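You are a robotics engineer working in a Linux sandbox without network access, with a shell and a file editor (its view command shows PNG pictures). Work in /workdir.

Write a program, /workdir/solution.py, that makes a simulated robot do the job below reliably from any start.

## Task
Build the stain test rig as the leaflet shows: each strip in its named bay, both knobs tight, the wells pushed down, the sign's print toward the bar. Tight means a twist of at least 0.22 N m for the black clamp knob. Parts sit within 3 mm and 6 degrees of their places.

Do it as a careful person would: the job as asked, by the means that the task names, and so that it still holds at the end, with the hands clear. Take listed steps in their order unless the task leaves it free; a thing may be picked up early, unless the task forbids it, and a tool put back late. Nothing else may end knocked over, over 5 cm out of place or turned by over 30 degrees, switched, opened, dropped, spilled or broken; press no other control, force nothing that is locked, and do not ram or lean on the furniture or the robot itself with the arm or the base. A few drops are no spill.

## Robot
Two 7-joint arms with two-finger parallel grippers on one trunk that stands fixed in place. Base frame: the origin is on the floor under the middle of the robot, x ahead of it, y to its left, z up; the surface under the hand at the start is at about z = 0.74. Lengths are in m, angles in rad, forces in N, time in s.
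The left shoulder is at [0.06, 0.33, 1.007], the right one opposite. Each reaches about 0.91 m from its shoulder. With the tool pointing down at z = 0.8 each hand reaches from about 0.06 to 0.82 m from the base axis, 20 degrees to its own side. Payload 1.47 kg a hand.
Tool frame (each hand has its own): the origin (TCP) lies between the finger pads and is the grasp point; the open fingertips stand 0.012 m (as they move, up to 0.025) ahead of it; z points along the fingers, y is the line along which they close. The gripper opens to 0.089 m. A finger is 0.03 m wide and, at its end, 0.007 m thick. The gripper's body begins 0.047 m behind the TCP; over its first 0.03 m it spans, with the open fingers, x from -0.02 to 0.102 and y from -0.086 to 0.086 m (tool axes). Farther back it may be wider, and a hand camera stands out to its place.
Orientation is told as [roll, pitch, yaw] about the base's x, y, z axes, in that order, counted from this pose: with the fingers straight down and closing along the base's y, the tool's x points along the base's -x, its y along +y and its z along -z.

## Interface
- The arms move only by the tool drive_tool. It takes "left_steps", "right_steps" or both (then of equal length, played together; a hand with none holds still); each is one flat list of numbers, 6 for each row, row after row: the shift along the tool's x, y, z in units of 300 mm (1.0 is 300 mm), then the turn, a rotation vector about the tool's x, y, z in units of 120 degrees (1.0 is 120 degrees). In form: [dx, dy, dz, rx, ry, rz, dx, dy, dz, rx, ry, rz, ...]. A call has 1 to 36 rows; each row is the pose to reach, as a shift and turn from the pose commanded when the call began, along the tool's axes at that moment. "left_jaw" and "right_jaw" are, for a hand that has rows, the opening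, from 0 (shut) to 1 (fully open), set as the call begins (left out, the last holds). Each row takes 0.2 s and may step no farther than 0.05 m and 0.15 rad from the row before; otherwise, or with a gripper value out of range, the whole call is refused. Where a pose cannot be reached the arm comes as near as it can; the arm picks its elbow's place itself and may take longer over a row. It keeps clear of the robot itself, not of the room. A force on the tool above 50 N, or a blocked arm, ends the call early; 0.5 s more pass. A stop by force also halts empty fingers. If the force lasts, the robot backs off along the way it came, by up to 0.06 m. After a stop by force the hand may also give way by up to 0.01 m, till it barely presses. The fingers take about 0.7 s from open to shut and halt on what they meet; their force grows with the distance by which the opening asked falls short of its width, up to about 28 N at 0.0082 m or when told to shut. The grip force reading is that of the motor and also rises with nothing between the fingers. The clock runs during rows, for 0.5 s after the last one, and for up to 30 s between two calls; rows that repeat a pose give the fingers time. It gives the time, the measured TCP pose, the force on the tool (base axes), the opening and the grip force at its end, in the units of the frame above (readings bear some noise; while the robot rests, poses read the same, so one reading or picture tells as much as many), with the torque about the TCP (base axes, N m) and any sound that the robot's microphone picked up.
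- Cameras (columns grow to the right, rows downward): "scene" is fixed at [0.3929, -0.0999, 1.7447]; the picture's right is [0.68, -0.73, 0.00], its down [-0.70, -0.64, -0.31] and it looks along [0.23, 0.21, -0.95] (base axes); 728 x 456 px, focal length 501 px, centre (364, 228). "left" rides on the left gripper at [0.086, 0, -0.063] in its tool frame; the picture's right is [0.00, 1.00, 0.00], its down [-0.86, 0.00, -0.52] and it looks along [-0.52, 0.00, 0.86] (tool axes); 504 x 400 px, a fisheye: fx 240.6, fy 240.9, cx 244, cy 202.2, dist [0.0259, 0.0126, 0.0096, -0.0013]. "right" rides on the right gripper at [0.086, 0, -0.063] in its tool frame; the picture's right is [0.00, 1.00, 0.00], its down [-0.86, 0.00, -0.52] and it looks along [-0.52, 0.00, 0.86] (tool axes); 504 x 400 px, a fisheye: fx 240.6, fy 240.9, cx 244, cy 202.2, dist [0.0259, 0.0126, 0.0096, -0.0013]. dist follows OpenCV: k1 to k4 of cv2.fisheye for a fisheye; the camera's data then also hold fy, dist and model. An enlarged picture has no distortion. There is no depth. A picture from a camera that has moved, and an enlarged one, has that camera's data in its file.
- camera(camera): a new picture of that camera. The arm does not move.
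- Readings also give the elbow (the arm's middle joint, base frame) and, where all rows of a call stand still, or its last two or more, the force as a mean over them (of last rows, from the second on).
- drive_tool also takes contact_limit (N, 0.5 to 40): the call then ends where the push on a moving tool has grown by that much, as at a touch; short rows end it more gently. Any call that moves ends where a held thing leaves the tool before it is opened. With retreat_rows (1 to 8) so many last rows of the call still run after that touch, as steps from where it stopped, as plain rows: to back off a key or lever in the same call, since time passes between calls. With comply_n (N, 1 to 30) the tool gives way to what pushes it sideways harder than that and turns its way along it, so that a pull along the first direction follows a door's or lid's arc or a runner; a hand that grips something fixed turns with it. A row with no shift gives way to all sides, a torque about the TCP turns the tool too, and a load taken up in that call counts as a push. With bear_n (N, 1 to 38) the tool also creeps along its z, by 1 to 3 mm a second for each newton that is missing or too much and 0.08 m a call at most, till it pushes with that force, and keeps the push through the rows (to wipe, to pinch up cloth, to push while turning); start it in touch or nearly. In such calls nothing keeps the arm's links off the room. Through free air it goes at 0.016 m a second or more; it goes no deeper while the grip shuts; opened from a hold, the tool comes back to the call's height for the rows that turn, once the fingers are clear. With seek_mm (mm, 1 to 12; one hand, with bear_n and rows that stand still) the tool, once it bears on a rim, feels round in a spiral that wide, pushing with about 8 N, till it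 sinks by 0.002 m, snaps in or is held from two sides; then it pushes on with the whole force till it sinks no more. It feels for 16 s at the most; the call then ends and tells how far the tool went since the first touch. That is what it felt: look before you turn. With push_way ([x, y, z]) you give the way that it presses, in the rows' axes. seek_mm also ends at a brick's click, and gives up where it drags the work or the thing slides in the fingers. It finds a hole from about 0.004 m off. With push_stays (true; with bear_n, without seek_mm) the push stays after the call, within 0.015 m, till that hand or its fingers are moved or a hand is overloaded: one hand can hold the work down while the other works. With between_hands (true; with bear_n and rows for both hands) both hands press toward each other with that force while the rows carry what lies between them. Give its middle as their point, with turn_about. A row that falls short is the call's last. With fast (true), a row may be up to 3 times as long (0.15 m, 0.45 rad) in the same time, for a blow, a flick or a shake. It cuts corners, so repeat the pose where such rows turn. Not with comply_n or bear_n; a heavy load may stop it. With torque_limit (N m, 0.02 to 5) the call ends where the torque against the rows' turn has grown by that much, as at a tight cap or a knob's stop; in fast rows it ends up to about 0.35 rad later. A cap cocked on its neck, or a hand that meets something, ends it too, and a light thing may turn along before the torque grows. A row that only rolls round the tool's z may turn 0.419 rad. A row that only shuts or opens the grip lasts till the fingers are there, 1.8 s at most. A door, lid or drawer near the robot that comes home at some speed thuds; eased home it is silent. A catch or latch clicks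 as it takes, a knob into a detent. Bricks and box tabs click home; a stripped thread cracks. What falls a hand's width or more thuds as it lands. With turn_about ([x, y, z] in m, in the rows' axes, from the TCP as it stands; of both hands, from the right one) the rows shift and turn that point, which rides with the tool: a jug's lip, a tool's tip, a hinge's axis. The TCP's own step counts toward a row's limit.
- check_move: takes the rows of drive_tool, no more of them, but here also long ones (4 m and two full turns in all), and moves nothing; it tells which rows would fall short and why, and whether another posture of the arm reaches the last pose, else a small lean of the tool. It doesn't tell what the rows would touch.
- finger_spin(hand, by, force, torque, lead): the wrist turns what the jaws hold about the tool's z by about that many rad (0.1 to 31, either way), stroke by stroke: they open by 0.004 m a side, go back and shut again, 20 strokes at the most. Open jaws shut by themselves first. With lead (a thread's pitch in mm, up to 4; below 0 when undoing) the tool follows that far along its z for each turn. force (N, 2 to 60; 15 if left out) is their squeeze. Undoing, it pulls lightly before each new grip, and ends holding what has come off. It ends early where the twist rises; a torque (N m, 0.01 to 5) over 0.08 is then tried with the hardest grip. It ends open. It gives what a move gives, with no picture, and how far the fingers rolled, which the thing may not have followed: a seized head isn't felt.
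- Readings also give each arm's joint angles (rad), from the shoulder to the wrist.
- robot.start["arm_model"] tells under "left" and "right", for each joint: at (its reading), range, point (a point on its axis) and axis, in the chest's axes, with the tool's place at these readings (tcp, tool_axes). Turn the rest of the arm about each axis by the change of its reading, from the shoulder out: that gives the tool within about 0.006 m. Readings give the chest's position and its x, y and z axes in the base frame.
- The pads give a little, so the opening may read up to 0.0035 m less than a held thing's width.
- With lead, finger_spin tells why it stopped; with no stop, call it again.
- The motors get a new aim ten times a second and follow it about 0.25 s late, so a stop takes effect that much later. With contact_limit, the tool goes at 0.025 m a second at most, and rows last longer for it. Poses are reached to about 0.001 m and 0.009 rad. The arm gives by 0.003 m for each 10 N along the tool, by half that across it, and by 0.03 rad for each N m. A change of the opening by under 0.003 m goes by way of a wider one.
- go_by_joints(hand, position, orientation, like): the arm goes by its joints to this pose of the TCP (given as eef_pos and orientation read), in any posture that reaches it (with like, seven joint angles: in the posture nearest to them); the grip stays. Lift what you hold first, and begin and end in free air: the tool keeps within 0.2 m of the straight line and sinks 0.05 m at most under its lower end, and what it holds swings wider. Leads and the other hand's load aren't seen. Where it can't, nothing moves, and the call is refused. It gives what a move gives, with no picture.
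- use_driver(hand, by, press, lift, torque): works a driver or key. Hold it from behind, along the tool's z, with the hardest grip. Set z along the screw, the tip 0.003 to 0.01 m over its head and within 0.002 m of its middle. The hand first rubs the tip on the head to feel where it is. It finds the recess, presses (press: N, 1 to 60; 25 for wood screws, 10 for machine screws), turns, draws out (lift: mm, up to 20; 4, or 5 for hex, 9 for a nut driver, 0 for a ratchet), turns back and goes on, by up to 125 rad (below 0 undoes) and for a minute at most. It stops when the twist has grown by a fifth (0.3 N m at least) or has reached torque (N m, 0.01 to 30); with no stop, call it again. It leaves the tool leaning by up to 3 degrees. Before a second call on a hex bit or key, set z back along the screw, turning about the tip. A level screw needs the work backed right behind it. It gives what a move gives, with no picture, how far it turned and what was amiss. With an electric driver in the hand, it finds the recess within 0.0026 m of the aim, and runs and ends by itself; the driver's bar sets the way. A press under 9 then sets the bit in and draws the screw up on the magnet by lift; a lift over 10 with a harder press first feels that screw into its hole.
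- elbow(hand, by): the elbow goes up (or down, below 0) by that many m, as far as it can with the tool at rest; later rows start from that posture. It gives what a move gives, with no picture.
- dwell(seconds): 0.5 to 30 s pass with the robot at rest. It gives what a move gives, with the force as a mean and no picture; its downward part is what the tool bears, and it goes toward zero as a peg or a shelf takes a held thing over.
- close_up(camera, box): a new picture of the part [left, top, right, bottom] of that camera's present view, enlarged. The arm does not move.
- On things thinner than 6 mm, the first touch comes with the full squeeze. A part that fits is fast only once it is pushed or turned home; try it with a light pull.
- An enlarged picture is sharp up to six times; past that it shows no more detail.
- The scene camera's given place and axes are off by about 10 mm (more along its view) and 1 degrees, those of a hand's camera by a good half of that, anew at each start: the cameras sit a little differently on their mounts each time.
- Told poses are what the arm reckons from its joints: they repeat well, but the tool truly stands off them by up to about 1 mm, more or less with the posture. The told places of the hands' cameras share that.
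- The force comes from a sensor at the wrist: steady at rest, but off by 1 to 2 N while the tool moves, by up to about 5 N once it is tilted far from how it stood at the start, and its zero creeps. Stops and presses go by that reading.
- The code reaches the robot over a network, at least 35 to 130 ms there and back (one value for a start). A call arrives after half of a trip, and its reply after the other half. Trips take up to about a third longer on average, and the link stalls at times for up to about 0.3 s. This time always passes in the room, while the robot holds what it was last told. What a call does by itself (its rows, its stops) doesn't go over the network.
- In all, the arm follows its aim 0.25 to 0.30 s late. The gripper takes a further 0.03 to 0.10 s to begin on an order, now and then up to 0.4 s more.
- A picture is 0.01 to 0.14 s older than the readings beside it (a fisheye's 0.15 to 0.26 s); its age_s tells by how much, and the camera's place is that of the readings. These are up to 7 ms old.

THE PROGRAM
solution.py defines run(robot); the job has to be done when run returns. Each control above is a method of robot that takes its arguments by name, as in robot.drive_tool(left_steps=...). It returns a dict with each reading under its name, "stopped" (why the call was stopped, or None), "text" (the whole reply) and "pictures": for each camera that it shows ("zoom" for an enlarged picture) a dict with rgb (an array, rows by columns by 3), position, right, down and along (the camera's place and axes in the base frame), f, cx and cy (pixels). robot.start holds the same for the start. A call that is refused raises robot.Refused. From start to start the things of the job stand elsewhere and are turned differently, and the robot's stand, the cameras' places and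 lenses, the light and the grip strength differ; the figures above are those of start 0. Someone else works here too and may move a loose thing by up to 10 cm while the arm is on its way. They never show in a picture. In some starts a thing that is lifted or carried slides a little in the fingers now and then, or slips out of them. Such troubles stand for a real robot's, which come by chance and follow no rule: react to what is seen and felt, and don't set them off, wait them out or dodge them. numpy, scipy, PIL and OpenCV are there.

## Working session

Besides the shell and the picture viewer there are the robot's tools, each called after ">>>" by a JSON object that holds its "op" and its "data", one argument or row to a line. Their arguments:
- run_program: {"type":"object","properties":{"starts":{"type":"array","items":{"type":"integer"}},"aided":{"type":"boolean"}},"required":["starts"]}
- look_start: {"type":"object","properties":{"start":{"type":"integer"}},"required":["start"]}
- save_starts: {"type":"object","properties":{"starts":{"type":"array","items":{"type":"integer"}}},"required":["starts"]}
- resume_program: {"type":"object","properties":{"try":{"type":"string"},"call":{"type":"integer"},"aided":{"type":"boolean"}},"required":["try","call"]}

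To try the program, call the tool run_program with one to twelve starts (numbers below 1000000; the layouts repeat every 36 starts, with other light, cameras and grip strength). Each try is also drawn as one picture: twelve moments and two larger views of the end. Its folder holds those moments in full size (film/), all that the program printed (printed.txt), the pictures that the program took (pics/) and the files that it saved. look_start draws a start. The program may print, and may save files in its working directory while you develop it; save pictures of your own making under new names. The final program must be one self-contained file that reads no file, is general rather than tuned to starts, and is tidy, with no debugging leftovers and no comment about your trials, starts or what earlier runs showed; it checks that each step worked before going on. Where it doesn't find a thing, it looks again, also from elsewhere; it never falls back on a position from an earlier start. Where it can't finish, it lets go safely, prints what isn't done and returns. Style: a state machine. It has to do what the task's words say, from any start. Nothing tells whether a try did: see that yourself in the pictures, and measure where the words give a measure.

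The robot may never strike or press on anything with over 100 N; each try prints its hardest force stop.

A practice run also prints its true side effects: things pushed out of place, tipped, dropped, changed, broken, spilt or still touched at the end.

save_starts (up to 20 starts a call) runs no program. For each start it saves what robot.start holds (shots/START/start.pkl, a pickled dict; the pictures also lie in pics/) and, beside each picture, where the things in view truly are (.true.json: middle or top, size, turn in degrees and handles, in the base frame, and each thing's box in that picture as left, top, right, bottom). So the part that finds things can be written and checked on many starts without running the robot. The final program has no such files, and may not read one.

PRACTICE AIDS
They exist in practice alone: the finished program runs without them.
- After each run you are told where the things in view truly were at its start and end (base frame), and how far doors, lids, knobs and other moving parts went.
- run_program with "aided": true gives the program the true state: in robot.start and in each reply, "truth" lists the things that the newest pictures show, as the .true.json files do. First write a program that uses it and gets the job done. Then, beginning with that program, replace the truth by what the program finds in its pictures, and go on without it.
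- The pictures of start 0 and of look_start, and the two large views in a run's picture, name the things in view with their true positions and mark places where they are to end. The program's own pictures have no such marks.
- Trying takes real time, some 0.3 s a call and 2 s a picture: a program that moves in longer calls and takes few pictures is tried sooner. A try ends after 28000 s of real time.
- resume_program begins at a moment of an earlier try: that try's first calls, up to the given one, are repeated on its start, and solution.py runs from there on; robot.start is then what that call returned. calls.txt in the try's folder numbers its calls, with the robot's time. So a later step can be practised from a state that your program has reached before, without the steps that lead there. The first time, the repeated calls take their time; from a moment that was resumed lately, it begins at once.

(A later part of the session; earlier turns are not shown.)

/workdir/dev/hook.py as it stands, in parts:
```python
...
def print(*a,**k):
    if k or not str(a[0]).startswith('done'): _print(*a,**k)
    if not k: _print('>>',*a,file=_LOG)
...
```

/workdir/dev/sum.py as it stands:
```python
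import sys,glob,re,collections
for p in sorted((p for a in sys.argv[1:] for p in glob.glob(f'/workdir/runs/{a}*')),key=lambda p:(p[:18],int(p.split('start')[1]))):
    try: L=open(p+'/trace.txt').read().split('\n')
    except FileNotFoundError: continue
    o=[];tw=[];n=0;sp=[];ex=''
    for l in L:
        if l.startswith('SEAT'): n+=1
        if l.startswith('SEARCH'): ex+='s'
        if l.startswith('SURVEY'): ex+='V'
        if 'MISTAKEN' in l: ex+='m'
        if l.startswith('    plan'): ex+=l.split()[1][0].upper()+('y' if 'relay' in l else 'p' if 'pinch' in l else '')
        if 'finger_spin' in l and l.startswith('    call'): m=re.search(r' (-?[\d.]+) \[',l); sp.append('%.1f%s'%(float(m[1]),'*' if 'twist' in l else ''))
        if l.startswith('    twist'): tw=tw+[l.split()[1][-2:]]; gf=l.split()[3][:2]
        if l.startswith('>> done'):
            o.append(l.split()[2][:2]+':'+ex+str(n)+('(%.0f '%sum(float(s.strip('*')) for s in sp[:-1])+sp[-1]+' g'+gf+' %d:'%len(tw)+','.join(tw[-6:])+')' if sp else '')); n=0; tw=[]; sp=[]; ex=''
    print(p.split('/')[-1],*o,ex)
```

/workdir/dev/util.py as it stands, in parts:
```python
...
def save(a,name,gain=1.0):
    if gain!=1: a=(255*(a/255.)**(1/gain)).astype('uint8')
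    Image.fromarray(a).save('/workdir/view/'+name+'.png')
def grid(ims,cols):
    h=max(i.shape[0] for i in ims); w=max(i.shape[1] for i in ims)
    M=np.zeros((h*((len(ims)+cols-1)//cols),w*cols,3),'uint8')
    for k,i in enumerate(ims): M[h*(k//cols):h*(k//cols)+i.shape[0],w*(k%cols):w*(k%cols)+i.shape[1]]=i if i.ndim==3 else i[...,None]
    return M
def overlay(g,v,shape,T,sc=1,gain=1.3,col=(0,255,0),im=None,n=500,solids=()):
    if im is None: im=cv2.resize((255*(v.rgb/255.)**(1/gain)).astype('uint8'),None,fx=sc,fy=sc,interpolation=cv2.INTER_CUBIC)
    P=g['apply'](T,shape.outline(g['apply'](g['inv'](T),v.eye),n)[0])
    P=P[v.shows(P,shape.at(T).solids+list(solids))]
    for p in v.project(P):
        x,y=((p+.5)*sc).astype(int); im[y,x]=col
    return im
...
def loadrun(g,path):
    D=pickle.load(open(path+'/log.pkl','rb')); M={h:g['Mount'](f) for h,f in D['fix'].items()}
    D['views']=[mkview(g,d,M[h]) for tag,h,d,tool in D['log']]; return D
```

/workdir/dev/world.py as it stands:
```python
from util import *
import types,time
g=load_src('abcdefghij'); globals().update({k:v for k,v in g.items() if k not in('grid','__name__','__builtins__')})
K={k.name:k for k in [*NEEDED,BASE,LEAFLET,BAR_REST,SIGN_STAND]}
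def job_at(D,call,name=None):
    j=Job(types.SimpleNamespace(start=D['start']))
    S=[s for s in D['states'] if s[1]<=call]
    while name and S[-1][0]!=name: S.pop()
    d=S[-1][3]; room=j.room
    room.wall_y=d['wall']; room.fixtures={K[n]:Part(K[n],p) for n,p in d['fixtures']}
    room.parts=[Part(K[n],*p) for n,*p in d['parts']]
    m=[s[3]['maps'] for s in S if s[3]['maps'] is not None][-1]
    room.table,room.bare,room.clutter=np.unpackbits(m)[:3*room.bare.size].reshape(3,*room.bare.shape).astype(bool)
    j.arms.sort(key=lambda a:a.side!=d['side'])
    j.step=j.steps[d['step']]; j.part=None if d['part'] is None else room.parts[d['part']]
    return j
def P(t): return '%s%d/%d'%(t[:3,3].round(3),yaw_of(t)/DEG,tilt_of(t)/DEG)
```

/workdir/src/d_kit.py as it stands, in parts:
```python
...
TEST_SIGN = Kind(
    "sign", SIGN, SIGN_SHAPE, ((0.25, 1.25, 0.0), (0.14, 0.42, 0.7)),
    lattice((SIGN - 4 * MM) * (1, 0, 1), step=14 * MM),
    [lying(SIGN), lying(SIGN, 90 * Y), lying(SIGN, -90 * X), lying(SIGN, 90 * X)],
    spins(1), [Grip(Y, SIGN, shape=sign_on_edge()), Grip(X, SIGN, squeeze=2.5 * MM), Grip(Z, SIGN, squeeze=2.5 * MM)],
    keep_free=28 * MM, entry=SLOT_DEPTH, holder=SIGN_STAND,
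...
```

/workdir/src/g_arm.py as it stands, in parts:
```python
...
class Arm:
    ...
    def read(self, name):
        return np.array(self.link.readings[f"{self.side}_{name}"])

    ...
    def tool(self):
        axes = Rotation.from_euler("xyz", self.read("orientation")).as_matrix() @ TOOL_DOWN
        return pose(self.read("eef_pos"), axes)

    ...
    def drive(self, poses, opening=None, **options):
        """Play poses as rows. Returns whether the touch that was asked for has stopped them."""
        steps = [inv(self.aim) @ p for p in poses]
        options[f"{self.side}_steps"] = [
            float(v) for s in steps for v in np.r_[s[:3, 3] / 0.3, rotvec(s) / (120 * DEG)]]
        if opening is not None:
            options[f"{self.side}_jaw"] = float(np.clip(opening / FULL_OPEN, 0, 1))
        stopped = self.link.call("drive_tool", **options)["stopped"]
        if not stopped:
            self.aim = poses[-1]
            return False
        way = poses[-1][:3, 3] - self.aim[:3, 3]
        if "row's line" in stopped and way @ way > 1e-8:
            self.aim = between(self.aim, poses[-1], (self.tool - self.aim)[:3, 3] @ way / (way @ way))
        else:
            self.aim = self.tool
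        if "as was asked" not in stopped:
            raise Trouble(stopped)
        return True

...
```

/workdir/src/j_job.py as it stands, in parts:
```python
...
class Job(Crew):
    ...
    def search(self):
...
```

>>> {"op": "run_program", "data": {
  "starts": [102,103,104,105,106,107,108,109,110,111,112,113]
}}

```text
start 102: the program ran to its end; ended at 932 s after 404 calls; force stops 0; side effects: none; picture: runs/036_start102/film.png
truly, at the start (base frame, m): test rig base middle [0.605, 0.007, 0.773], turned -91.0 degrees; plastic test strip middle [0.793, 0.395, 0.752], turned 124.0 degrees; pine test strip middle [0.545, 0.319, 0.752], turned 174.0 degrees; composite test strip middle [0.38, 0.178, 0.752], turned 125.0 degrees; red clamp bar middle [0.753, -0.003, 0.757], turned -89.0 degrees; white stain well middle [0.607, -0.311, 0.758], turned -149.0 degrees; white stain well middle [0.742, -0.219, 0.758], turned 69.0 degrees; white stain well middle [0.451, 0.016, 0.758], turned 159.0 degrees; yellow test sign middle [0.75, 0.261, 0.782], turned -103.0 degrees; black clamp knob middle [0.562, -0.215, 0.751], turned 119.0 degrees; black clamp knob middle [0.389, -0.236, 0.751], turned 8.0 degrees; pine bar rest middle [0.753, -0.003, 0.746], turned -89.0 degrees; east letter tile middle [0.543, -0.48, 0.75], turned -170.0 degrees
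truly, at the end (base frame, m): test rig base middle [0.604, 0.007, 0.773], turned -91.0 degrees; plastic test strip middle [0.6, 0.083, 0.767], turned 89.0 degrees; pine test strip middle [0.599, 0.007, 0.767], turned 89.0 degrees; composite test strip middle [0.598, -0.069, 0.767], turned 89.0 degrees; red clamp bar middle [0.6, 0.006, 0.785], turned -91.0 degrees; white stain well middle [0.599, -0.07, 0.798], turned -128.0 degrees; white stain well middle [0.601, 0.007, 0.798], turned 95.0 degrees; white stain well middle [0.602, 0.082, 0.798], turned 120.0 degrees; yellow test sign middle [0.673, 0.005, 0.785], turned -91.0 degrees; black clamp knob middle [0.602, 0.147, 0.801], turned 109.0 degrees; black clamp knob middle [0.597, -0.133, 0.801], turned 12.0 degrees; east letter tile middle [0.543, -0.48, 0.75], turned -170.0 degrees; orange compass point middle [0.551, -0.56, 0.75], turned 86.0 degrees; cream compass point middle [0.556, -0.639, 0.75], turned -82.0 degrees; south letter tile middle [0.633, -0.48, 0.75], turned 5.0 degrees
pine strip in its bay, carry: stopped (left hand): the held thing left the tool; the commanded pose is now the measured one
The rig is built.

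start 103: the program ran to its end; ended at 955 s after 440 calls; force stops 0; side effects: none; picture: runs/036_start103/film.png
truly, at the start (base frame, m): test rig base middle [0.435, 0.018, 0.773], turned -126.0 degrees; plastic test strip middle [0.561, 0.304, 0.752], turned -64.0 degrees; pine test strip middle [0.463, 0.422, 0.752], turned 167.0 degrees; composite test strip middle [0.712, 0.419, 0.752], turned -92.0 degrees; red clamp bar middle [0.728, 0.007, 0.757], turned -88.0 degrees; white stain well middle [0.525, -0.319, 0.758], turned -154.0 degrees; white stain well middle [0.399, -0.34, 0.758], turned -152.0 degrees; white stain well middle [0.815, -0.21, 0.758], turned 5.0 degrees; yellow test sign middle [0.71, 0.278, 0.782], turned -100.0 degrees; black clamp knob middle [0.655, -0.29, 0.751], turned -99.0 degrees; black clamp knob middle [0.667, -0.408, 0.751], turned 13.0 degrees; pine card stand middle [0.709, 0.278, 0.752], turned -100.0 degrees
truly, at the end (base frame, m): test rig base middle [0.434, 0.018, 0.773], turned -126.0 degrees; plastic test strip middle [0.475, 0.083, 0.767], turned -126.0 degrees; pine test strip middle [0.431, 0.022, 0.767], turned 54.0 degrees; composite test strip middle [0.385, -0.04, 0.767], turned -126.0 degrees; red clamp bar middle [0.431, 0.021, 0.785], turned 54.0 degrees; white stain well middle [0.476, 0.083, 0.798], turned -67.0 degrees; white stain well middle [0.432, 0.021, 0.798], turned 172.0 degrees; white stain well middle [0.386, -0.041, 0.798], turned -134.0 degrees; yellow test sign middle [0.489, -0.021, 0.785], turned -126.0 degrees; black clamp knob middle [0.513, 0.134, 0.801], turned -85.0 degrees; black clamp knob middle [0.348, -0.092, 0.801], turned 63.0 degrees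; east letter tile middle [0.543, -0.48, 0.75], turned -170.0 degrees; orange compass point middle [0.551, -0.56, 0.75], turned 86.0 degrees; cream compass point middle [0.556, -0.639, 0.75], turned -82.0 degrees; south letter tile middle [0.633, -0.48, 0.75], turned 5.0 degrees
well down on the pine strip, carry: stopped in row 1 (right hand): the held thing left the tool; the commanded pose is now the measured one
well down on the composite strip, carry: stopped (right hand): the held thing left the tool; the commanded pose is now the measured one
The rig is built.

start 104: the program ran to its end; ended at 1089 s after 466 calls; force stops 0; side effects: none; picture: runs/036_start104/film.png
truly, at the start (base frame, m): test rig base middle [0.594, -0.108, 0.773], turned -90.0 degrees; plastic test strip middle [0.618, 0.156, 0.752], turned 128.0 degrees; pine test strip middle [0.668, 0.302, 0.752], turned -10.0 degrees; composite test strip middle [0.482, 0.215, 0.752], turned -139.0 degrees; red clamp bar middle [0.746, -0.186, 0.757], turned -96.0 degrees; white stain well middle [0.654, -0.355, 0.758], turned -12.0 degrees; white stain well middle [0.622, -0.486, 0.758], turned -135.0 degrees; white stain well middle [0.606, -0.416, 0.758], turned -113.0 degrees; yellow test sign middle [0.724, 0.177, 0.782], turned -81.0 degrees; black clamp knob middle [0.542, -0.517, 0.751], turned -82.0 degrees; black clamp knob middle [0.446, -0.145, 0.751], turned 89.0 degrees; east letter tile middle [0.543, -0.58, 0.75], turned -170.0 degrees; pine bar rest middle [0.746, -0.186, 0.746], turned -96.0 degrees; south letter tile middle [0.633, -0.58, 0.75], turned 5.0 degrees; orange compass point middle [0.551, -0.66, 0.75], turned 86.0 degrees; cream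 compass point middle [0.676, -0.66, 0.75], turned 95.0 degrees
truly, at the end (base frame, m): test rig base middle [0.594, -0.109, 0.773], turned -90.0 degrees; plastic test strip middle [0.589, -0.033, 0.767], turned 90.0 degrees; pine test strip middle [0.589, -0.109, 0.767], turned -90.0 degrees; composite test strip middle [0.589, -0.185, 0.767], turned 90.0 degrees; red clamp bar middle [0.588, -0.109, 0.785], turned -90.0 degrees; white stain well middle [0.589, -0.033, 0.798], turned 29.0 degrees; white stain well middle [0.589, -0.184, 0.798], turned -98.0 degrees; white stain well middle [0.589, -0.108, 0.798], turned -83.0 degrees; yellow test sign middle [0.662, -0.109, 0.785], turned -90.0 degrees; black clamp knob middle [0.589, -0.249, 0.801], turned -49.0 degrees; black clamp knob middle [0.589, 0.031, 0.801], turned -19.0 degrees; east letter tile middle [0.543, -0.58, 0.75], turned -170.0 degrees; orange compass point middle [0.551, -0.66, 0.75], turned 86.0 degrees; south letter tile middle [0.633, -0.58, 0.75], turned 5.0 degrees; cream compass point middle [0.556, -0.739, 0.75], turned -82.0 degrees
sign in its slot, print toward the bar, seat: the sign does not go in
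The rig is built.

start 105: the program ran to its end; ended at 851 s after 352 calls; force stops 0; side effects: none; picture: runs/036_start105/film.png
truly, at the start (base frame, m): test rig base middle [0.472, 0.029, 0.773], turned -22.0 degrees; plastic test strip middle [0.578, 0.261, 0.752], turned -97.0 degrees; pine test strip middle [0.46, 0.45, 0.752], turned 169.0 degrees; composite test strip middle [0.463, 0.269, 0.752], turned -68.0 degrees; red clamp bar middle [0.729, -0.009, 0.757], turned -97.0 degrees; white stain well middle [0.603, -0.307, 0.758], turned 111.0 degrees; white stain well middle [0.475, -0.332, 0.758], turned -167.0 degrees; white stain well middle [0.627, -0.145, 0.758], turned 79.0 degrees; yellow test sign middle [0.717, 0.325, 0.782], turned -75.0 degrees; black clamp knob middle [0.524, -0.263, 0.751], turned -93.0 degrees; black clamp knob middle [0.643, -0.204, 0.751], turned 93.0 degrees
truly, at the end (base frame, m): test rig base middle [0.472, 0.028, 0.773], turned -22.0 degrees; plastic test strip middle [0.4, 0.053, 0.767], turned 158.0 degrees; pine test strip middle [0.47, 0.025, 0.767], turned -22.0 degrees; composite test strip middle [0.542, -0.005, 0.767], turned 158.0 degrees; red clamp bar middle [0.47, 0.024, 0.785], turned 158.0 degrees; white stain well middle [0.54, -0.005, 0.798], turned 171.0 degrees; white stain well middle [0.47, 0.024, 0.798], turned -155.0 degrees; white stain well middle [0.4, 0.053, 0.798], turned 111.0 degrees; yellow test sign middle [0.498, 0.09, 0.785], turned -22.0 degrees; black clamp knob middle [0.341, 0.076, 0.801], turned -98.0 degrees; black clamp knob middle [0.6, -0.029, 0.801], turned 141.0 degrees; east letter tile middle [0.543, -0.48, 0.75], turned -170.0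 degrees; orange compass point middle [0.55, -0.56, 0.75], turned 86.0 degrees; cream compass point middle [0.556, -0.64, 0.75], turned -82.0 degrees; south letter tile middle [0.633, -0.48, 0.75], turned 5.0 degrees
The rig is built.

start 106: the program ran to its end; ended at 1143 s after 481 calls; force stops 0; side effects: none; picture: runs/036_start106/film.png
truly, at the start (base frame, m): test rig base middle [0.605, -0.113, 0.773], turned -88.0 degrees; plastic test strip middle [0.409, -0.123, 0.752], turned -173.0 degrees; pine test strip middle [0.623, 0.337, 0.752], turned -90.0 degrees; composite test strip middle [0.365, 0.135, 0.752], turned -134.0 degrees; red clamp bar middle [0.746, -0.078, 0.757], turned -92.0 degrees; white stain well middle [0.626, -0.381, 0.758], turned 69.0 degrees; white stain well middle [0.479, -0.278, 0.758], turned 156.0 degrees; white stain well middle [0.772, -0.438, 0.758], turned -27.0 degrees; yellow test sign middle [0.688, 0.21, 0.782], turned -108.0 degrees; black clamp knob middle [0.397, -0.22, 0.751], turned 64.0 degrees; black clamp knob middle [0.502, -0.522, 0.751], turned -164.0 degrees; pine card stand middle [0.687, 0.21, 0.752], turned -108.0 degrees
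truly, at the end (base frame, m): test rig base middle [0.604, -0.113, 0.773], turned -88.0 degrees; plastic test strip middle [0.597, -0.037, 0.767], turned -88.0 degrees; pine test strip middle [0.599, -0.114, 0.767], turned -88.0 degrees; composite test strip middle [0.602, -0.189, 0.767], turned -88.0 degrees; red clamp bar middle [0.6, -0.114, 0.785], turned 92.0 degrees; white stain well middle [0.6, -0.114, 0.798], turned 101.0 degrees; white stain well middle [0.598, -0.038, 0.798], turned 69.0 degrees; white stain well middle [0.602, -0.189, 0.798], turned -7.0 degrees; yellow test sign middle [0.673, -0.111, 0.785], turned -88.0 degrees; black clamp knob middle [0.595, 0.026, 0.801], turned -110.0 degrees; black clamp knob middle [0.604, -0.253, 0.801], turned 133.0 degrees; east letter tile middle [0.543, -0.58, 0.75], turned -170.0 degrees; orange compass point middle [0.551, -0.66, 0.75], turned 86.0 degrees; south letter tile middle [0.633, -0.58, 0.75], turned 5.0 degrees; cream compass point middle [0.556, -0.739, 0.75], turned -82.0 degrees
clamp bar on the studs, grasp: stopped in row 6 (right hand): the held thing left the tool; the commanded pose is now the measured one
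sign in its slot, print toward the bar, check: the sign does not sit as it should
The rig is built.

start 107: the program ran to its end; ended at 889 s after 378 calls; force stops 0; side effects: none; picture: runs/036_start107/film.png
truly, at the start (base frame, m): test rig base middle [0.459, -0.051, 0.773], turned 11.0 degrees; plastic test strip middle [0.574, 0.17, 0.752], turned -95.0 degrees; pine test strip middle [0.703, 0.257, 0.752], turned 96.0 degrees; composite test strip middle [0.445, 0.136, 0.752], turned -59.0 degrees; red clamp bar middle [0.752, 0.035, 0.757], turned -89.0 degrees; white stain well middle [0.679, -0.233, 0.758], turned 57.0 degrees; white stain well middle [0.666, -0.292, 0.758], turned 32.0 degrees; white stain well middle [0.793, -0.292, 0.758], turned 36.0 degrees; yellow test sign middle [0.578, 0.285, 0.782], turned -119.0 degrees; black clamp knob middle [0.603, -0.268, 0.751], turned 117.0 degrees; black clamp knob middle [0.483, -0.232, 0.751], turned 110.0 degrees; pine card stand middle [0.577, 0.286, 0.752], turned -119.0 degrees; cream compass point middle [0.556, -0.639, 0.75], turned -82.0 degrees; orange compass point middle [0.551, -0.56, 0.75], turned 86.0 degrees; east letter tile middle [0.543, -0.48, 0.75], turned -170.0 degrees; pine bar rest middle [0.752, 0.035, 0.746], turned -89.0 degrees
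truly, at the end (base frame, m): test rig base middle [0.459, -0.052, 0.773], turned 11.0 degrees; plastic test strip middle [0.385, -0.07, 0.767], turned -169.0 degrees; pine test strip middle [0.46, -0.057, 0.767], turned 11.0 degrees; composite test strip middle [0.535, -0.043, 0.767], turned -169.0 degrees; red clamp bar middle [0.46, -0.057, 0.785], turned -170.0 degrees; white stain well middle [0.385, -0.071, 0.798], turned 48.0 degrees; white stain well middle [0.46, -0.056, 0.798], turned 64.0 degrees; white stain well middle [0.535, -0.042, 0.798], turned 60.0 degrees; yellow test sign middle [0.446, 0.016, 0.785], turned 11.0 degrees; black clamp knob middle [0.597, -0.031, 0.801], turned 114.0 degrees; black clamp knob middle [0.322, -0.082, 0.801], turned 86.0 degrees; east letter tile middle [0.543, -0.48, 0.75], turned -170.0 degrees; pine card stand middle [0.578, 0.285, 0.752], turned -119.0 degrees; orange compass point middle [0.551, -0.56, 0.75], turned 86.0 degrees; cream compass point middle [0.556, -0.639, 0.75], turned -82.0 degrees; south letter tile middle [0.633, -0.48, 0.75], turned 5.0 degrees
clamp bar on the studs, check: the clamp bar does not sit as it should
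The rig is built.

start 108: the program ran to its end; ended at 1009 s after 427 calls; force stops 0; side effects: none; picture: runs/036_start108/film.png
truly, at the start (base frame, m): test rig base middle [0.563, 0.126, 0.773], turned -80.0 degrees; plastic test strip middle [0.515, 0.453, 0.752], turned -165.0 degrees; pine test strip middle [0.593, 0.494, 0.752], turned 3.0 degrees; composite test strip middle [0.807, 0.342, 0.752], turned -103.0 degrees; red clamp bar middle [0.724, 0.108, 0.757], turned -94.0 degrees; white stain well middle [0.482, -0.247, 0.758], turned 34.0 degrees; white stain well middle [0.695, -0.11, 0.758], turned -8.0 degrees; white stain well middle [0.585, -0.117, 0.758], turned 66.0 degrees; yellow test sign middle [0.687, 0.382, 0.782], turned -80.0 degrees; black clamp knob middle [0.521, -0.182, 0.751], turned -88.0 degrees; black clamp knob middle [0.666, -0.188, 0.751], turned -144.0 degrees; pine card stand middle [0.686, 0.381, 0.752], turned -80.0 degrees; east letter tile middle [0.543, -0.38, 0.75], turned -170.0 degrees; pine bar rest middle [0.724, 0.108, 0.746], turned -94.0 degrees; south letter tile middle [0.633, -0.38, 0.75], turned 5.0 degrees; orange compass point middle [0.55, -0.46, 0.75], turned 86.0 degrees
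truly, at the end (base frame, m): test rig base middle [0.563, 0.126, 0.773], turned -80.0 degrees; plastic test strip middle [0.544, 0.2, 0.767], turned 100.0 degrees; pine test strip middle [0.557, 0.125, 0.767], turned -80.0 degrees; composite test strip middle [0.571, 0.049, 0.767], turned -80.0 degrees; red clamp bar middle [0.558, 0.125, 0.785], turned -80.0 degrees; white stain well middle [0.572, 0.05, 0.798], turned -23.0 degrees; white stain well middle [0.558, 0.125, 0.798], turned 23.0 degrees; white stain well middle [0.545, 0.199, 0.798], turned 82.0 degrees; yellow test sign middle [0.63, 0.138, 0.785], turned -80.0 degrees; black clamp knob middle [0.533, 0.263, 0.801], turned -103.0 degrees; black clamp knob middle [0.582, -0.013, 0.801], turned -98.0 degrees; cream compass point middle [0.556, -0.54, 0.75], turned -82.0 degrees; orange compass point middle [0.55, -0.46, 0.75], turned 86.0 degrees; east letter tile middle [0.543, -0.38, 0.75], turned -170.0 degrees; south letter tile middle [0.633, -0.38, 0.75], turned 5.0 degrees
knob 2 tight, carry: stopped in row 7 (right hand): the held thing left the tool; the commanded pose is now the measured one
The rig is built.

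start 109: the program ran to its end; ended at 885 s after 378 calls; force stops 0; side effects: none; picture: runs/036_start109/film.png
truly, at the start (base frame, m): test rig base middle [0.604, 0.043, 0.773], turned -90.0 degrees; plastic test strip middle [0.415, 0.022, 0.752], turned -162.0 degrees; pine test strip middle [0.474, 0.465, 0.752], turned -80.0 degrees; composite test strip middle [0.624, 0.318, 0.752], turned -37.0 degrees; red clamp bar middle [0.731, 0.059, 0.757], turned -90.0 degrees; white stain well middle [0.621, -0.297, 0.758], turned -7.0 degrees; white stain well middle [0.671, -0.343, 0.758], turned 10.0 degrees; white stain well middle [0.559, -0.2, 0.758], turned 130.0 degrees; yellow test sign middle [0.771, 0.306, 0.782], turned -93.0 degrees; black clamp knob middle [0.343, -0.126, 0.751], turned -51.0 degrees; black clamp knob middle [0.438, -0.082, 0.751], turned -60.0 degrees; pine bar rest middle [0.731, 0.059, 0.746], turned -90.0 degrees; east letter tile middle [0.543, -0.43, 0.75], turned -170.0 degrees
truly, at the end (base frame, m): test rig base middle [0.603, 0.043, 0.773], turned -90.0 degrees; plastic test strip middle [0.597, 0.119, 0.767], turned -90.0 degrees; pine test strip middle [0.597, 0.044, 0.767], turned -90.0 degrees; composite test strip middle [0.598, -0.033, 0.767], turned -89.0 degrees; red clamp bar middle [0.597, 0.044, 0.785], turned -89.0 degrees; white stain well middle [0.598, 0.044, 0.798], turned 14.0 degrees; white stain well middle [0.599, -0.032, 0.798], turned 39.0 degrees; white stain well middle [0.597, 0.12, 0.798], turned 135.0 degrees; yellow test sign middle [0.671, 0.044, 0.785], turned -90.0 degrees; black clamp knob middle [0.599, -0.097, 0.801], turned -80.0 degrees; black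 clamp knob middle [0.597, 0.183, 0.801], turned -79.0 degrees; east letter tile middle [0.543, -0.43, 0.75], turned -170.0 degrees; orange compass point middle [0.551, -0.51, 0.75], turned 86.0 degrees; cream compass point middle [0.556, -0.589, 0.75], turned -82.0 degrees; south letter tile middle [0.633, -0.43, 0.75], turned 5.0 degrees
knob 1 tight, grasp: the fingers closed to 0 mm
The rig is built.

start 110: the program ran to its end; ended at 1116 s after 470 calls; force stops 0; side effects: none; picture: runs/036_start110/film.png
truly, at the start (base frame, m): test rig base middle [0.518, -0.085, 0.773], turned -92.0 degrees; plastic test strip middle [0.467, 0.178, 0.752], turned 139.0 degrees; pine test strip middle [0.609, 0.345, 0.752], turned -76.0 degrees; composite test strip middle [0.643, 0.173, 0.752], turned -94.0 degrees; red clamp bar middle [0.74, -0.121, 0.757], turned -85.0 degrees; white stain well middle [0.752, -0.388, 0.758], turned -113.0 degrees; white stain well middle [0.697, -0.435, 0.758], turned 95.0 degrees; white stain well middle [0.513, -0.38, 0.758], turned -48.0 degrees; yellow test sign middle [0.776, 0.183, 0.782], turned -69.0 degrees; black clamp knob middle [0.585, -0.475, 0.751], turned -138.0 degrees; black clamp knob middle [0.616, -0.311, 0.751], turned 32.0 degrees; pine bar rest middle [0.74, -0.121, 0.746], turned -85.0 degrees
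truly, at the end (base frame, m): test rig base middle [0.517, -0.085, 0.773], turned -92.0 degrees; plastic test strip middle [0.514, -0.009, 0.767], turned 88.0 degrees; pine test strip middle [0.513, -0.085, 0.767], turned -91.0 degrees; composite test strip middle [0.51, -0.161, 0.767], turned -91.0 degrees; red clamp bar middle [0.512, -0.086, 0.785], turned -92.0 degrees; white stain well middle [0.511, -0.086, 0.798], turned -54.0 degrees; white stain well middle [0.509, -0.162, 0.798], turned 169.0 degrees; white stain well middle [0.515, -0.01, 0.798], turned -76.0 degrees; yellow test sign middle [0.585, -0.087, 0.785], turned -92.0 degrees; black clamp knob middle [0.508, -0.225, 0.801], turned -140.0 degrees; black clamp knob middle [0.516, 0.055, 0.801], turned 38.0 degrees; east letter tile middle [0.543, -0.58, 0.75], turned -170.0 degrees; orange compass point middle [0.551, -0.66, 0.75], turned 86.0 degrees; south letter tile middle [0.633, -0.58, 0.75], turned 5.0 degrees; cream compass point middle [0.556, -0.739, 0.75], turned -82.0 degrees
knob 2 tight, grasp: the fingers closed to 0 mm
well down on the composite strip, carry: stopped (right hand): the held thing left the tool; the commanded pose is now the measured one
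The rig is built.

start 111: the program ran to its end; ended at 1194 s after 573 calls; force stops 0; side effects: none; picture: runs/036_start111/film.png
truly, at the start (base frame, m): test rig base middle [0.48, -0.082, 0.773], turned 174.0 degrees; plastic test strip middle [0.517, 0.078, 0.752], turned -84.0 degrees; pine test strip middle [0.518, 0.269, 0.752], turned 111.0 degrees; composite test strip middle [0.859, 0.164, 0.752], turned 127.0 degrees; red clamp bar middle [0.718, -0.107, 0.757], turned -94.0 degrees; white stain well middle [0.536, -0.292, 0.758], turned 176.0 degrees; white stain well middle [0.671, -0.429, 0.758], turned -162.0 degrees; white stain well middle [0.572, -0.378, 0.758], turned 165.0 degrees; yellow test sign middle [0.675, 0.157, 0.782], turned -96.0 degrees; black clamp knob middle [0.44, -0.476, 0.751], turned -148.0 degrees; black clamp knob middle [0.45, -0.26, 0.751], turned -120.0 degrees; pine card stand middle [0.673, 0.158, 0.752], turned -96.0 degrees; pine bar rest middle [0.718, -0.107, 0.746], turned -94.0 degrees
truly, at the end (base frame, m): test rig base middle [0.479, -0.082, 0.773], turned 174.0 degrees; plastic test strip middle [0.556, -0.083, 0.767], turned 175.0 degrees; pine test strip middle [0.48, -0.077, 0.767], turned -5.0 degrees; composite test strip middle [0.405, -0.069, 0.767], turned -6.0 degrees; red clamp bar middle [0.48, -0.076, 0.785], turned 175.0 degrees; white stain well middle [0.556, -0.083, 0.798], turned 117.0 degrees; white stain well middle [0.405, -0.069, 0.798], turned -112.0 degrees; white stain well middle [0.48, -0.076, 0.798], turned 156.0 degrees; yellow test sign middle [0.472, -0.15, 0.785], turned 174.0 degrees; black clamp knob middle [0.34, -0.063, 0.801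], turned -147.0 degrees; black clamp knob middle [0.619, -0.09, 0.801], turned -26.0 degrees; east letter tile middle [0.543, -0.58, 0.75], turned -170.0 degrees; orange compass point middle [0.551, -0.66, 0.75], turned 86.0 degrees; south letter tile middle [0.633, -0.58, 0.75], turned 5.0 degrees; cream compass point middle [0.556, -0.739, 0.75], turned -82.0 degrees
sign in its slot, print toward the bar, carry: stopped in row 7 (left hand): the held thing left the tool; the commanded pose is now the measured one
sign in its slot, print toward the bar, set_down: stopped in row 1 (left hand): the held thing left the tool; the commanded pose is now the measured one
sign in its slot, print toward the bar, hand_over: stopped (left hand): the held thing left the tool; the commanded pose is now the measured one
sign in its slot, print toward the bar, hand_over: stopped (left hand): the held thing left the tool; the commanded pose is now the measured one
The rig is built.

start 112: the program ran to its end; ended at 886 s after 353 calls; force stops 0; side effects: none; picture: runs/036_start112/film.png
truly, at the start (base frame, m): test rig base middle [0.474, -0.005, 0.773], turned 20.0 degrees; plastic test strip middle [0.793, 0.397, 0.752], turned 78.0 degrees; pine test strip middle [0.467, 0.271, 0.752], turned 173.0 degrees; composite test strip middle [0.567, 0.492, 0.752], turned -163.0 degrees; red clamp bar middle [0.718, -0.01, 0.757], turned -94.0 degrees; white stain well middle [0.63, -0.285, 0.758], turned -31.0 degrees; white stain well middle [0.743, -0.252, 0.758], turned -174.0 degrees; white stain well middle [0.497, -0.3, 0.758], turned -29.0 degrees; yellow test sign middle [0.661, 0.245, 0.782], turned -70.0 degrees; black clamp knob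 middle [0.543, -0.371, 0.751], turned -158.0 degrees; black clamp knob middle [0.502, -0.197, 0.751], turned 158.0 degrees; pine card stand middle [0.66, 0.245, 0.752], turned -70.0 degrees; pine bar rest middle [0.718, -0.01, 0.746], turned -94.0 degrees; east letter tile middle [0.543, -0.48, 0.75], turned -170.0 degrees
truly, at the end (base frame, m): test rig base middle [0.474, -0.005, 0.773], turned 20.0 degrees; plastic test strip middle [0.404, -0.035, 0.767], turned 20.0 degrees; pine test strip middle [0.476, -0.009, 0.767], turned 20.0 degrees; composite test strip middle [0.548, 0.017, 0.767], turned -160.0 degrees; red clamp bar middle [0.476, -0.009, 0.785], turned -160.0 degrees; white stain well middle [0.476, -0.01, 0.798], turned 18.0 degrees; white stain well middle [0.548, 0.017, 0.798], turned -129.0 degrees; white stain well middle [0.405, -0.035, 0.798], turned 92.0 degrees; yellow test sign middle [0.451, 0.059, 0.785], turned 20.0 degrees; black clamp knob middle [0.608, 0.038, 0.801], turned 180.0 degrees; black clamp knob middle [0.344, -0.057, 0.801], turned 89.0 degrees; east letter tile middle [0.543, -0.48, 0.75], turned -170.0 degrees; orange compass point middle [0.551, -0.56, 0.75], turned 86.0 degrees; cream compass point middle [0.556, -0.639, 0.75], turned -82.0 degrees; south letter tile middle [0.633, -0.48, 0.75], turned 5.0 degrees; pine card stand middle [0.66, 0.245, 0.752], turned -70.0 degrees
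The rig is built.

start 113: the program ran to its end; ended at 972 s after 439 calls; force stops 0; side effects: none; picture: runs/036_start113/film.png
truly, at the start (base frame, m): test rig base middle [0.604, 0.091, 0.773], turned -89.0 degrees; plastic test strip middle [0.526, 0.371, 0.752], turned -3.0 degrees; pine test strip middle [0.577, 0.52, 0.752], turned -33.0 degrees; composite test strip middle [0.685, 0.503, 0.752], turned -95.0 degrees; red clamp bar middle [0.735, 0.1, 0.757], turned -90.0 degrees; white stain well middle [0.494, -0.131, 0.758], turned -175.0 degrees; white stain well middle [0.474, -0.031, 0.758], turned 66.0 degrees; white stain well middle [0.464, 0.181, 0.758], turned 99.0 degrees; yellow test sign middle [0.714, 0.374, 0.782], turned -93.0 degrees; black clamp knob middle [0.818, -0.133, 0.751], turned 117.0 degrees; black clamp knob middle [0.639, -0.143, 0.751], turned -9.0 degrees; east letter tile middle [0.543, -0.38, 0.75], turned -170.0 degrees; south letter tile middle [0.633, -0.38, 0.75], turned 5.0 degrees; pine bar rest middle [0.735, 0.1, 0.746], turned -90.0 degrees
truly, at the end (base frame, m): test rig base middle [0.603, 0.091, 0.773], turned -89.0 degrees; plastic test strip middle [0.597, 0.167, 0.767], turned -89.0 degrees; pine test strip middle [0.599, 0.092, 0.767], turned -90.0 degrees; composite test strip middle [0.599, 0.015, 0.767], turned -89.0 degrees; red clamp bar middle [0.599, 0.092, 0.785], turned -89.0 degrees; white stain well middle [0.6, 0.015, 0.798], turned -163.0 degrees; white stain well middle [0.599, 0.091, 0.798], turned 66.0 degrees; white stain well middle [0.599, 0.167, 0.798], turned 93.0 degrees; yellow test sign middle [0.672, 0.092, 0.785], turned -90.0 degrees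; black clamp knob middle [0.6, -0.049, 0.801], turned 96.0 degrees; black clamp knob middle [0.597, 0.231, 0.801], turned -19.0 degrees; cream compass point middle [0.556, -0.54, 0.75], turned -82.0 degrees; orange compass point middle [0.55, -0.46, 0.75], turned 86.0 degrees; east letter tile middle [0.543, -0.38, 0.75], turned -170.0 degrees; south letter tile middle [0.633, -0.38, 0.75], turned 5.0 degrees
pine strip in its bay, carry: stopped in row 7 (left hand): the held thing left the tool; the commanded pose is now the measured one
pine strip in its bay, grasp: stopped in row 8 (left hand): the held thing left the tool; the commanded pose is now the measured one
knob 2 tight, grasp: the fingers closed to 0 mm
The rig is built.
```

```bash
cd /workdir && python dev/sum.py 036; rm -rf src_v3; cp -r src src_v3
```

```text
036_start102 pl:VL1 pi:LssL1 co:L1 cl:L1 kn:R1(38 0.5 g19 17:23,35,19,37,19,30) kn:R1(38 0.5 g20 9:26,25,39,36,33,37) we:R1 we:R1 we:R1 si:L1 
036_start103 pl:VL1 pi:L1 co:L1 cl:L1 kn:R1(38 0.0* g28 5:24,33,50,35,44) kn:R1(38 0.5 g27 13:28,29,33,32,49,54) we:R1 we:RssR1 we:RssssL1 si:L1 
036_start104 pl:VL1 pi:L1 co:R1 cl:R1 kn:R1(37 0.2* g22 6:17,30,35,48,47,49) kn:R1(38 0.0* g21 4:40,40,38,37) we:R1 we:R1 we:R1 si:LssL6 
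036_start105 pl:VL1 pi:L1 co:L1 cl:R1 kn:R1(38 0.5 g21 9:28,24,34,33,43,38) kn:R1(38 0.0* g22 5:27,33,31,34,34) we:R1 we:R1 we:R1 si:L1 
036_start106 pl:VL1 pi:L1 co:R1 cl:RssR1 kn:R1(38 0.5 g27 14:39,28,29,37,28,30) kn:R1(38 0.0* g28 8:34,43,27,36,28,48) we:R1 we:R1 we:R1 si:LssR5 
036_start107 pl:VL1 pi:L1 co:L1 cl:Lss1 kn:R1(38 0.5 g20 7:28,23,37,38,37,37) kn:R1(38 0.5 g19 10:36,30,30,30,40,34) we:R1 we:R1 we:R1 si:L1 
036_start108 pl:VL1 pi:L1 co:L1 cl:L1 kn:L1(38 0.0* g27 5:28,47,46,58,46) kn:RssRyssR1(38 0.0* g28 7:37,42,26,26,40,32) we:L1 we:R1 we:R1 si:L1 
036_start109 pl:VL1 pi:L1 co:L1 cl:L1 kn:LssL1(38 0.0* g24 5:30,37,42,46,50) kn:L1(38 0.0* g25 4:32,36,42,54) we:L1 we:R1 we:R1 si:L1 
036_start110 pl:VL1 pi:L1 co:L1 cl:R1 kn:R1(38 0.5 g23 7:29,14,35,42,38,40) kn:RssR1(38 0.5 g22 8:11,20,32,41,36,54) we:R1 we:R1 we:RsssssssR1 si:L1 
036_start111 pl:VL1 pi:L1 co:LssL1 cl:R1 kn:R1(38 0.0* g28 6:27,23,39,40,53,36) kn:R1(38 0.1* g27 4:47,39,44,44) we:R1 we:R1 we:R1 si:LssLyssLssLssR1 
036_start112 pl:VL1 pi:L1 co:L1 cl:R1 kn:R1(37 0.3* g28 6:42,23,33,28,38,35) kn:R1(38 0.0* g27 5:22,46,31,53,36) we:R1 we:R1 we:R1 si:L1 
036_start113 pl:VL1 pi:LssLssL1 co:L1 cl:L1 kn:L1(38 0.0* g27 4:31,52,42,40) kn:RssR1(38 0.2* g27 5:32,28,51,44,45) we:L1 we:L1 we:L1 si:L1 
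```

```bash
cd /workdir; for s in 104 106; do awk '/done: well down on the composite/{f=1} /done: sign/{f=0} f' runs/036_start$s/trace.txt | awk '/measure_hold/{n++; if(n%4!=1) next} {print}' | sed 's/stopped in row//; s/the force on the tool changed by as muc.\?/touch/; s/drive_tool//; s/(left hand)//' | cut -c1-150 | head -42; echo; done
```

```text
>> done: well down on the composite strip
CHOOSE call 309 view 77 right [ 0.5898 -0.1848  0.8923] 0.0377
    plan left  slants 24 24 open 19 cost 1.43 [0.725 0.178 0.783]-81/2 [ 0.664 -0.11   0.785]-90/0 cpu 0.2
APPROACH call 309 view 77 right [ 0.5898 -0.1848  0.8923] 0.0377
    fit approach sign v [77] sup 1.00 seen 0.64 [-0.8 -1.3 -1.2] [-4.2  0.3  0.4]
GRASP call 320 view 78 left [0.725  0.182  0.8697] 0.0184
CARRY call 323 view 78 left [0.7252 0.1821 0.8459] 0.0027
    fit measure_hold rig v [78] sup 0.90 seen 0.59 [ 1.3 -1.  -0.9] [ 0.3 -2.5 -0.3]
    fit refit_rig rig v [78, 79] sup 0.82 seen 0.29 [-1.4 -1.9  0.4] [-0.   0.  -0.1]
SEAT call 328 view 80 left [ 0.6638 -0.1064  0.9106] 0.0027
    fit measure_hold rig v [80] sup 0.91 seen 0.59 [-0.6 -0.1  0.2] [-0.1  0.3  0.1]
    fit refit_rig rig v [80, 81] sup 0.83 seen 0.31 [-0.4 -0.1  0.7] [0. 0. 0.]
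    call 334  t 833.8  9 : touch   [0.6627, -0.1054, 0.8195] [-1.0, -0.1, 0.6] 0.0027
    call 335  t 840.6  2 : it sank and bears again, or is held from   [0.6596, -0.1048, 0.8194] [1.4, -1.8, -0.3] 0.0031
SEAT call 337 view 82 left [ 0.6589 -0.1046  0.8374] 0.0027
    fit measure_hold rig v [82] sup 0.90 seen 0.59 [ 0.6 -0.  -0.4] [ 0.1  0.  -0. ]
    fit refit_rig rig v [82, 83] sup 0.87 seen 0.30 [0.2 0.  0.6] [ 0. -0. -0.]
    call 343  t 850.0  11 : touch  [0.6628, -0.1056, 0.819] [-0.7, 0.0, 0.2] 0.0027
    call 344  t 857.5  2 : it sank and bears again, or is held from   [0.6598, -0.1046, 0.8192] [1.1, -0.9, 0.0] 0.0031
SEAT call 346 view 84 left [ 0.659  -0.1048  0.8375] 0.0027
    fit measure_hold rig v [84] sup 0.90 seen 0.59 [-0.4 -0.  -0.2] [ 0.   0.4 -0. ]
    fit refit_rig rig v [84, 85] sup 0.81 seen 0.32 [ 0.  -0.3  0.4] [0. 0. 0.]
    call 352  t 865.7  5 : touch   [0.6629, -0.1053, 0.8285] [-1.0, 0.3, 0.3] 0.0027
    off aim seek 353 [ -1.7   0.6 -10.4] [-1.6 -2.4  8.8]
    off aim rise 355 [-1.6  3.  -6.7] [-0.7  0.  -0.7]
SEAT call 355 view 86 left [ 0.6587 -0.1019  0.8313] 0.0027
    fit measure_hold rig v [86] sup 0.91 seen 0.60 [0.  0.2 0.2] [-0.1  0.5  0. ]
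    fit refit_rig rig v [86, 87] sup 0.80 seen 0.30 [-0.   0.3  0.5] [ 0.  0. -0.]
    call 361  t 891.9  5 : touch   [0.6628, -0.1055, 0.8273] [-1.2, 0.1, -0.6] 0.0027
    call 362  t 909.3  2 : it sank and bears again, or is held from   [0.6637, -0.1061, 0.818] [-2.7, 1.0, 0.9] 0.0027
SEAT call 364 view 88 left [ 0.6654 -0.1062  0.8382] 0.0027
    fit measure_hold rig v [88] sup 0.91 seen 0.61 [-0.2  0.1 -0.3] [ 0.   0.  -0.1]
    fit refit_rig rig v [88, 89] sup 0.90 seen 0.29 [0.2 0.1 0.6] [ 0. -0.  0.]
    call 370  t 919.1  11 : touch  [0.6625, -0.1059, 0.818] [-0.9, 0.3, 0.2] 0.0027
    call 371  t 926.4  2 : it sank and bears again, or is held from   [0.6613, -0.104, 0.8186] [-0.3, -0.9, 0.1] 0.0027
>> sign in its slot, print toward the bar, seat: the sign does not go in
RECOVER call 373 view 90 left [ 0.6611 -0.1039  0.8379] 0.0027
    call 378  t 942.2  11 : touch  [0.4388, -0.1075, 0.8031] [-1.0, 0.2, 0.1] 0.0027
SEARCH call 380 view 90 left [ 0.4389 -0.107   0.8731] 0.0109
    fit refit_rig rig v [90, 91, 92] sup 0.68 seen 0.30 [ 0.6  3.  -1. ] [-0.1  0.   0.2]
    fit refit_rig rig v [90, 91, 92] sup 0.68 seen 0.30 [ 0.6  3.  -1. ] [-0.1  0.   0.2]
    fallen 0.99[ 0.471 -0.111  0.74 ]-90/91 0.99[ 0.471 -0.111  0.741]-90/91 0.67[ 0.482 -0.101  0.741]179/86

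>> done: well down on the composite strip
CHOOSE call 354 view 87 right [ 0.6083 -0.1872  0.894 ] 0.0374
    plan left  slants 24 25 open 19 cost 1.44 [0.688 0.209 0.782]-108/0 [ 0.672 -0.11   0.785]-87/0 cpu 0.2
APPROACH call 354 view 87 right [ 0.6083 -0.1872  0.894 ] 0.0374
    fit approach sign v [87] sup 1.00 seen 0.63 [-0.3 -1.2 -0.7] [-2.2 -0.8 -0.3]
GRASP call 365 view 88 left [0.6902 0.2131 0.8694] 0.0189
CARRY call 368 view 88 left [0.6904 0.2127 0.8455] 0.003
    fit measure_hold rig v [88] sup 0.90 seen 1.00 [ 0.8 -0.7  0.5] [-0.1  0.3 -0.2]
    fit refit_rig rig v [88, 89] sup 0.78 seen 0.35 [ 1.  -0.4  0.9] [-0.1 -0.  -0.4]
SEAT call 373 view 90 left [ 0.6717 -0.1061  0.9108] 0.003
    fit measure_hold rig v [90] sup 0.85 seen 1.00 [-0.2  0.3  0.1] [-0.1 -0.1 -0. ]
    fit refit_rig rig v [90, 91] sup 0.80 seen 0.32 [0.  0.3 0.6] [-0.1 -0.  -0. ]
    call 379  t 942.5  9 : touch   [0.6721, -0.1065, 0.8191] [0.5, -0.5, 0.1] 0.003
    off aim rise 382 [-1.2  2.  -5.3] [ 0.5 -0.4 -0.5]
SEAT call 382 view 92 left [ 0.6713 -0.1042  0.8313] 0.003
    fit measure_hold rig v [92] sup 0.79 seen 1.00 [-4.3 -0.4  0.3] [ 0.2  0.6 -0.5]
    fit refit_rig rig v [92, 93] sup 0.80 seen 0.31 [-0.1 -0.1  0.8] [-0.1 -0.   0. ]
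    call 388  t 968.6  4 : touch   [0.6722, -0.1113, 0.8285] [0.8, 0.3, 0.3] 0.003
    off aim seek 389 [-2.   1.1 -1.5] [ 4.8 -1.3  5.5]
    off aim rise 391 [-0.7  2.5 -6.5] [ 6.  -0.4 -2. ]
SEAT call 391 view 94 left [ 0.6694 -0.107   0.8297] 0.0033
    off aim glide 392 [-3.3 -1.9  0.4] [ 0.5 -0.3 -0.6]
    fit measure_hold rig v [94] sup 0.75 seen 0.99 [ 2.3 -0.3 -2.1] [-0.   0.9 -0.1]
    fit refit_rig rig v [94, 95] sup 0.80 seen 0.32 [ 0.4 -0.1  0.7] [-0.1  0.  -0.1]
    call 398  t 995.4  5 : touch   [0.6725, -0.1064, 0.8257] [0.4, 0.0, -0.1] 0.003
    off aim seek 399 [-1.1  1.7 -1.2] [ 0.4 -2.1  5.7]
    off aim rise 401 [ 0.1  2.4 -4.4] [ 1.5 -0.5 -0.7]
SEAT call 401 view 96 left [ 0.6708 -0.1023  0.8316] 0.003
    fit measure_hold rig v [96] sup 0.58 seen 1.00 [ 1.4  0.2 -0.6] [ 0.   0.2 -0. ]
    fit refit_rig rig v [96, 97] sup 0.76 seen 0.31 [0.1 0.2 1. ] [-0.1 -0.   0. ]
    call 407  t 1022.4  12 : touch  [0.6722, -0.1017, 0.8267] [0.6, -0.1, 0.0] 0.003
    off aim touch 408 [ 0.5 -0.1  7.9] [-1.5  1.3  9.1]
    off aim jaws 409 [ 0.4 -0.1  8.1] [ 1.2 -0.2 -0.4]
CHECK call 410 view 98 left [ 0.6724 -0.1017  0.8882] 0.0107
    fit refit_rig rig v [98, 99] sup 0.82 seen 0.40 [-0.7 -0.4  0.3] [ 0.  -0.   0.1]
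    fit seated sign v [98] sup 0.29 seen 0.68 [0.5 1.  4.9] [-1.3  2.7 -0.8]
>> sign in its slot, print toward the bar, check: the sign does not sit as it should
RECOVER call 415 view 100 left [ 0.634  -0.0852  0.8852] 0.0888
SEARCH call 415 view 100 left [ 0.634  -0.0852  0.8852] 0.0888
    fit refit_rig rig v [100, 101, 102] sup 0.76 seen 0.49 [ 0.1 -0.1  0.3] [ 0.1 -0.  -0. ]
    fallen 0.98[ 0.672 -0.126  0.791]-88/9 0.98[ 0.672 -0.126  0.791]-87/9 0.77[ 0.673 -0.138  0.783]93/99
SEARCH call 424 view 103 left [ 0.6266 -0.0798  0.9303] 0.0888
```

```bash
cd /workdir && cat > dev/v15.py <<'EOF'
from world import *
import re
for p in sorted(glob.glob('runs/029*/trace.txt')+glob.glob('runs/03[0156]*/trace.txt')):
    t=open(p).read(); t=t[t.index('done: well down on the composite'):]
    z=lambda pat: float(re.search(pat+r'.*?\[([^\]]*)\]',t,re.S)[1].replace(',',' ').split()[2])
    print(p[14:-10],re.search(r'slants (\d+) ',t)[1],'%.1f'%((z('changed by')-z('GRASP')+.06)*1e3),end=' | ')
ims=[]
for run,ks in (('104',(80,84)),('106',(90,92))):
    D=loadrun(g,'/workdir/runs/036_start'+run); S=D['states']
    load=[a[3]['load'] for a in S if a[0]=='carry' and a[3]['step']==9][0]
    print(load)
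    for k in ks:
        v=D['views'][k]; tool=D['log'][k][3]
        ims.append(overlay(g,v,TEST_SIGN.shape,tool@load,sc=1,gain=1.5))
save(grid(ims,4),'sg')
EOF
python dev/v15.py
```

```text
74 8 3.2 | 75 0 13.5 | 76 0 16.0 | 77 1 3.0 | 78 2 3.7 | 79 0 2.6 | 80 24 2.6 | 81 1 3.5 | 82 16 37.4 | 83 2 3.2 | 84 1 16.3 | 85 1 2.5 | 86 8 13.2 | 87 0 2.4 | 88 2 12.6 | 89 0 3.1 | 90 1 2.3 | 91 8 12.8 | 92 1 5.3 | 93 2 3.1 | 94 2 2.8 | 95 0 13.0 | 96 1 18.1 | 97 1 3.8 | 98 16 12.6 | 99 16 3.1 | 100 1 13.3 | 101 0 3.6 | 102 0 12.9 | 103 0 5.8 | 104 24 9.8 | 105 2 2.2 | 106 24 9.7 | 107 0 12.0 | 108 1 6.1 | 109 0 2.9 | 110 8 11.6 | 111 0 -43.8 | 112 1 2.6 | 113 1 2.9 | [[ 0.9157 -0.0023  0.4018 -0.0084]
 [-0.0021 -1.     -0.0009  0.    ]
 [ 0.4018 -0.     -0.9157  0.0272]
 [ 0.      0.      0.      1.    ]]
[[-0.9094  0.0001 -0.416   0.0078]
 [ 0.0004  1.     -0.0005  0.    ]
 [ 0.416  -0.0006 -0.9094  0.0275]
 [ 0.      0.      0.      1.    ]]
```

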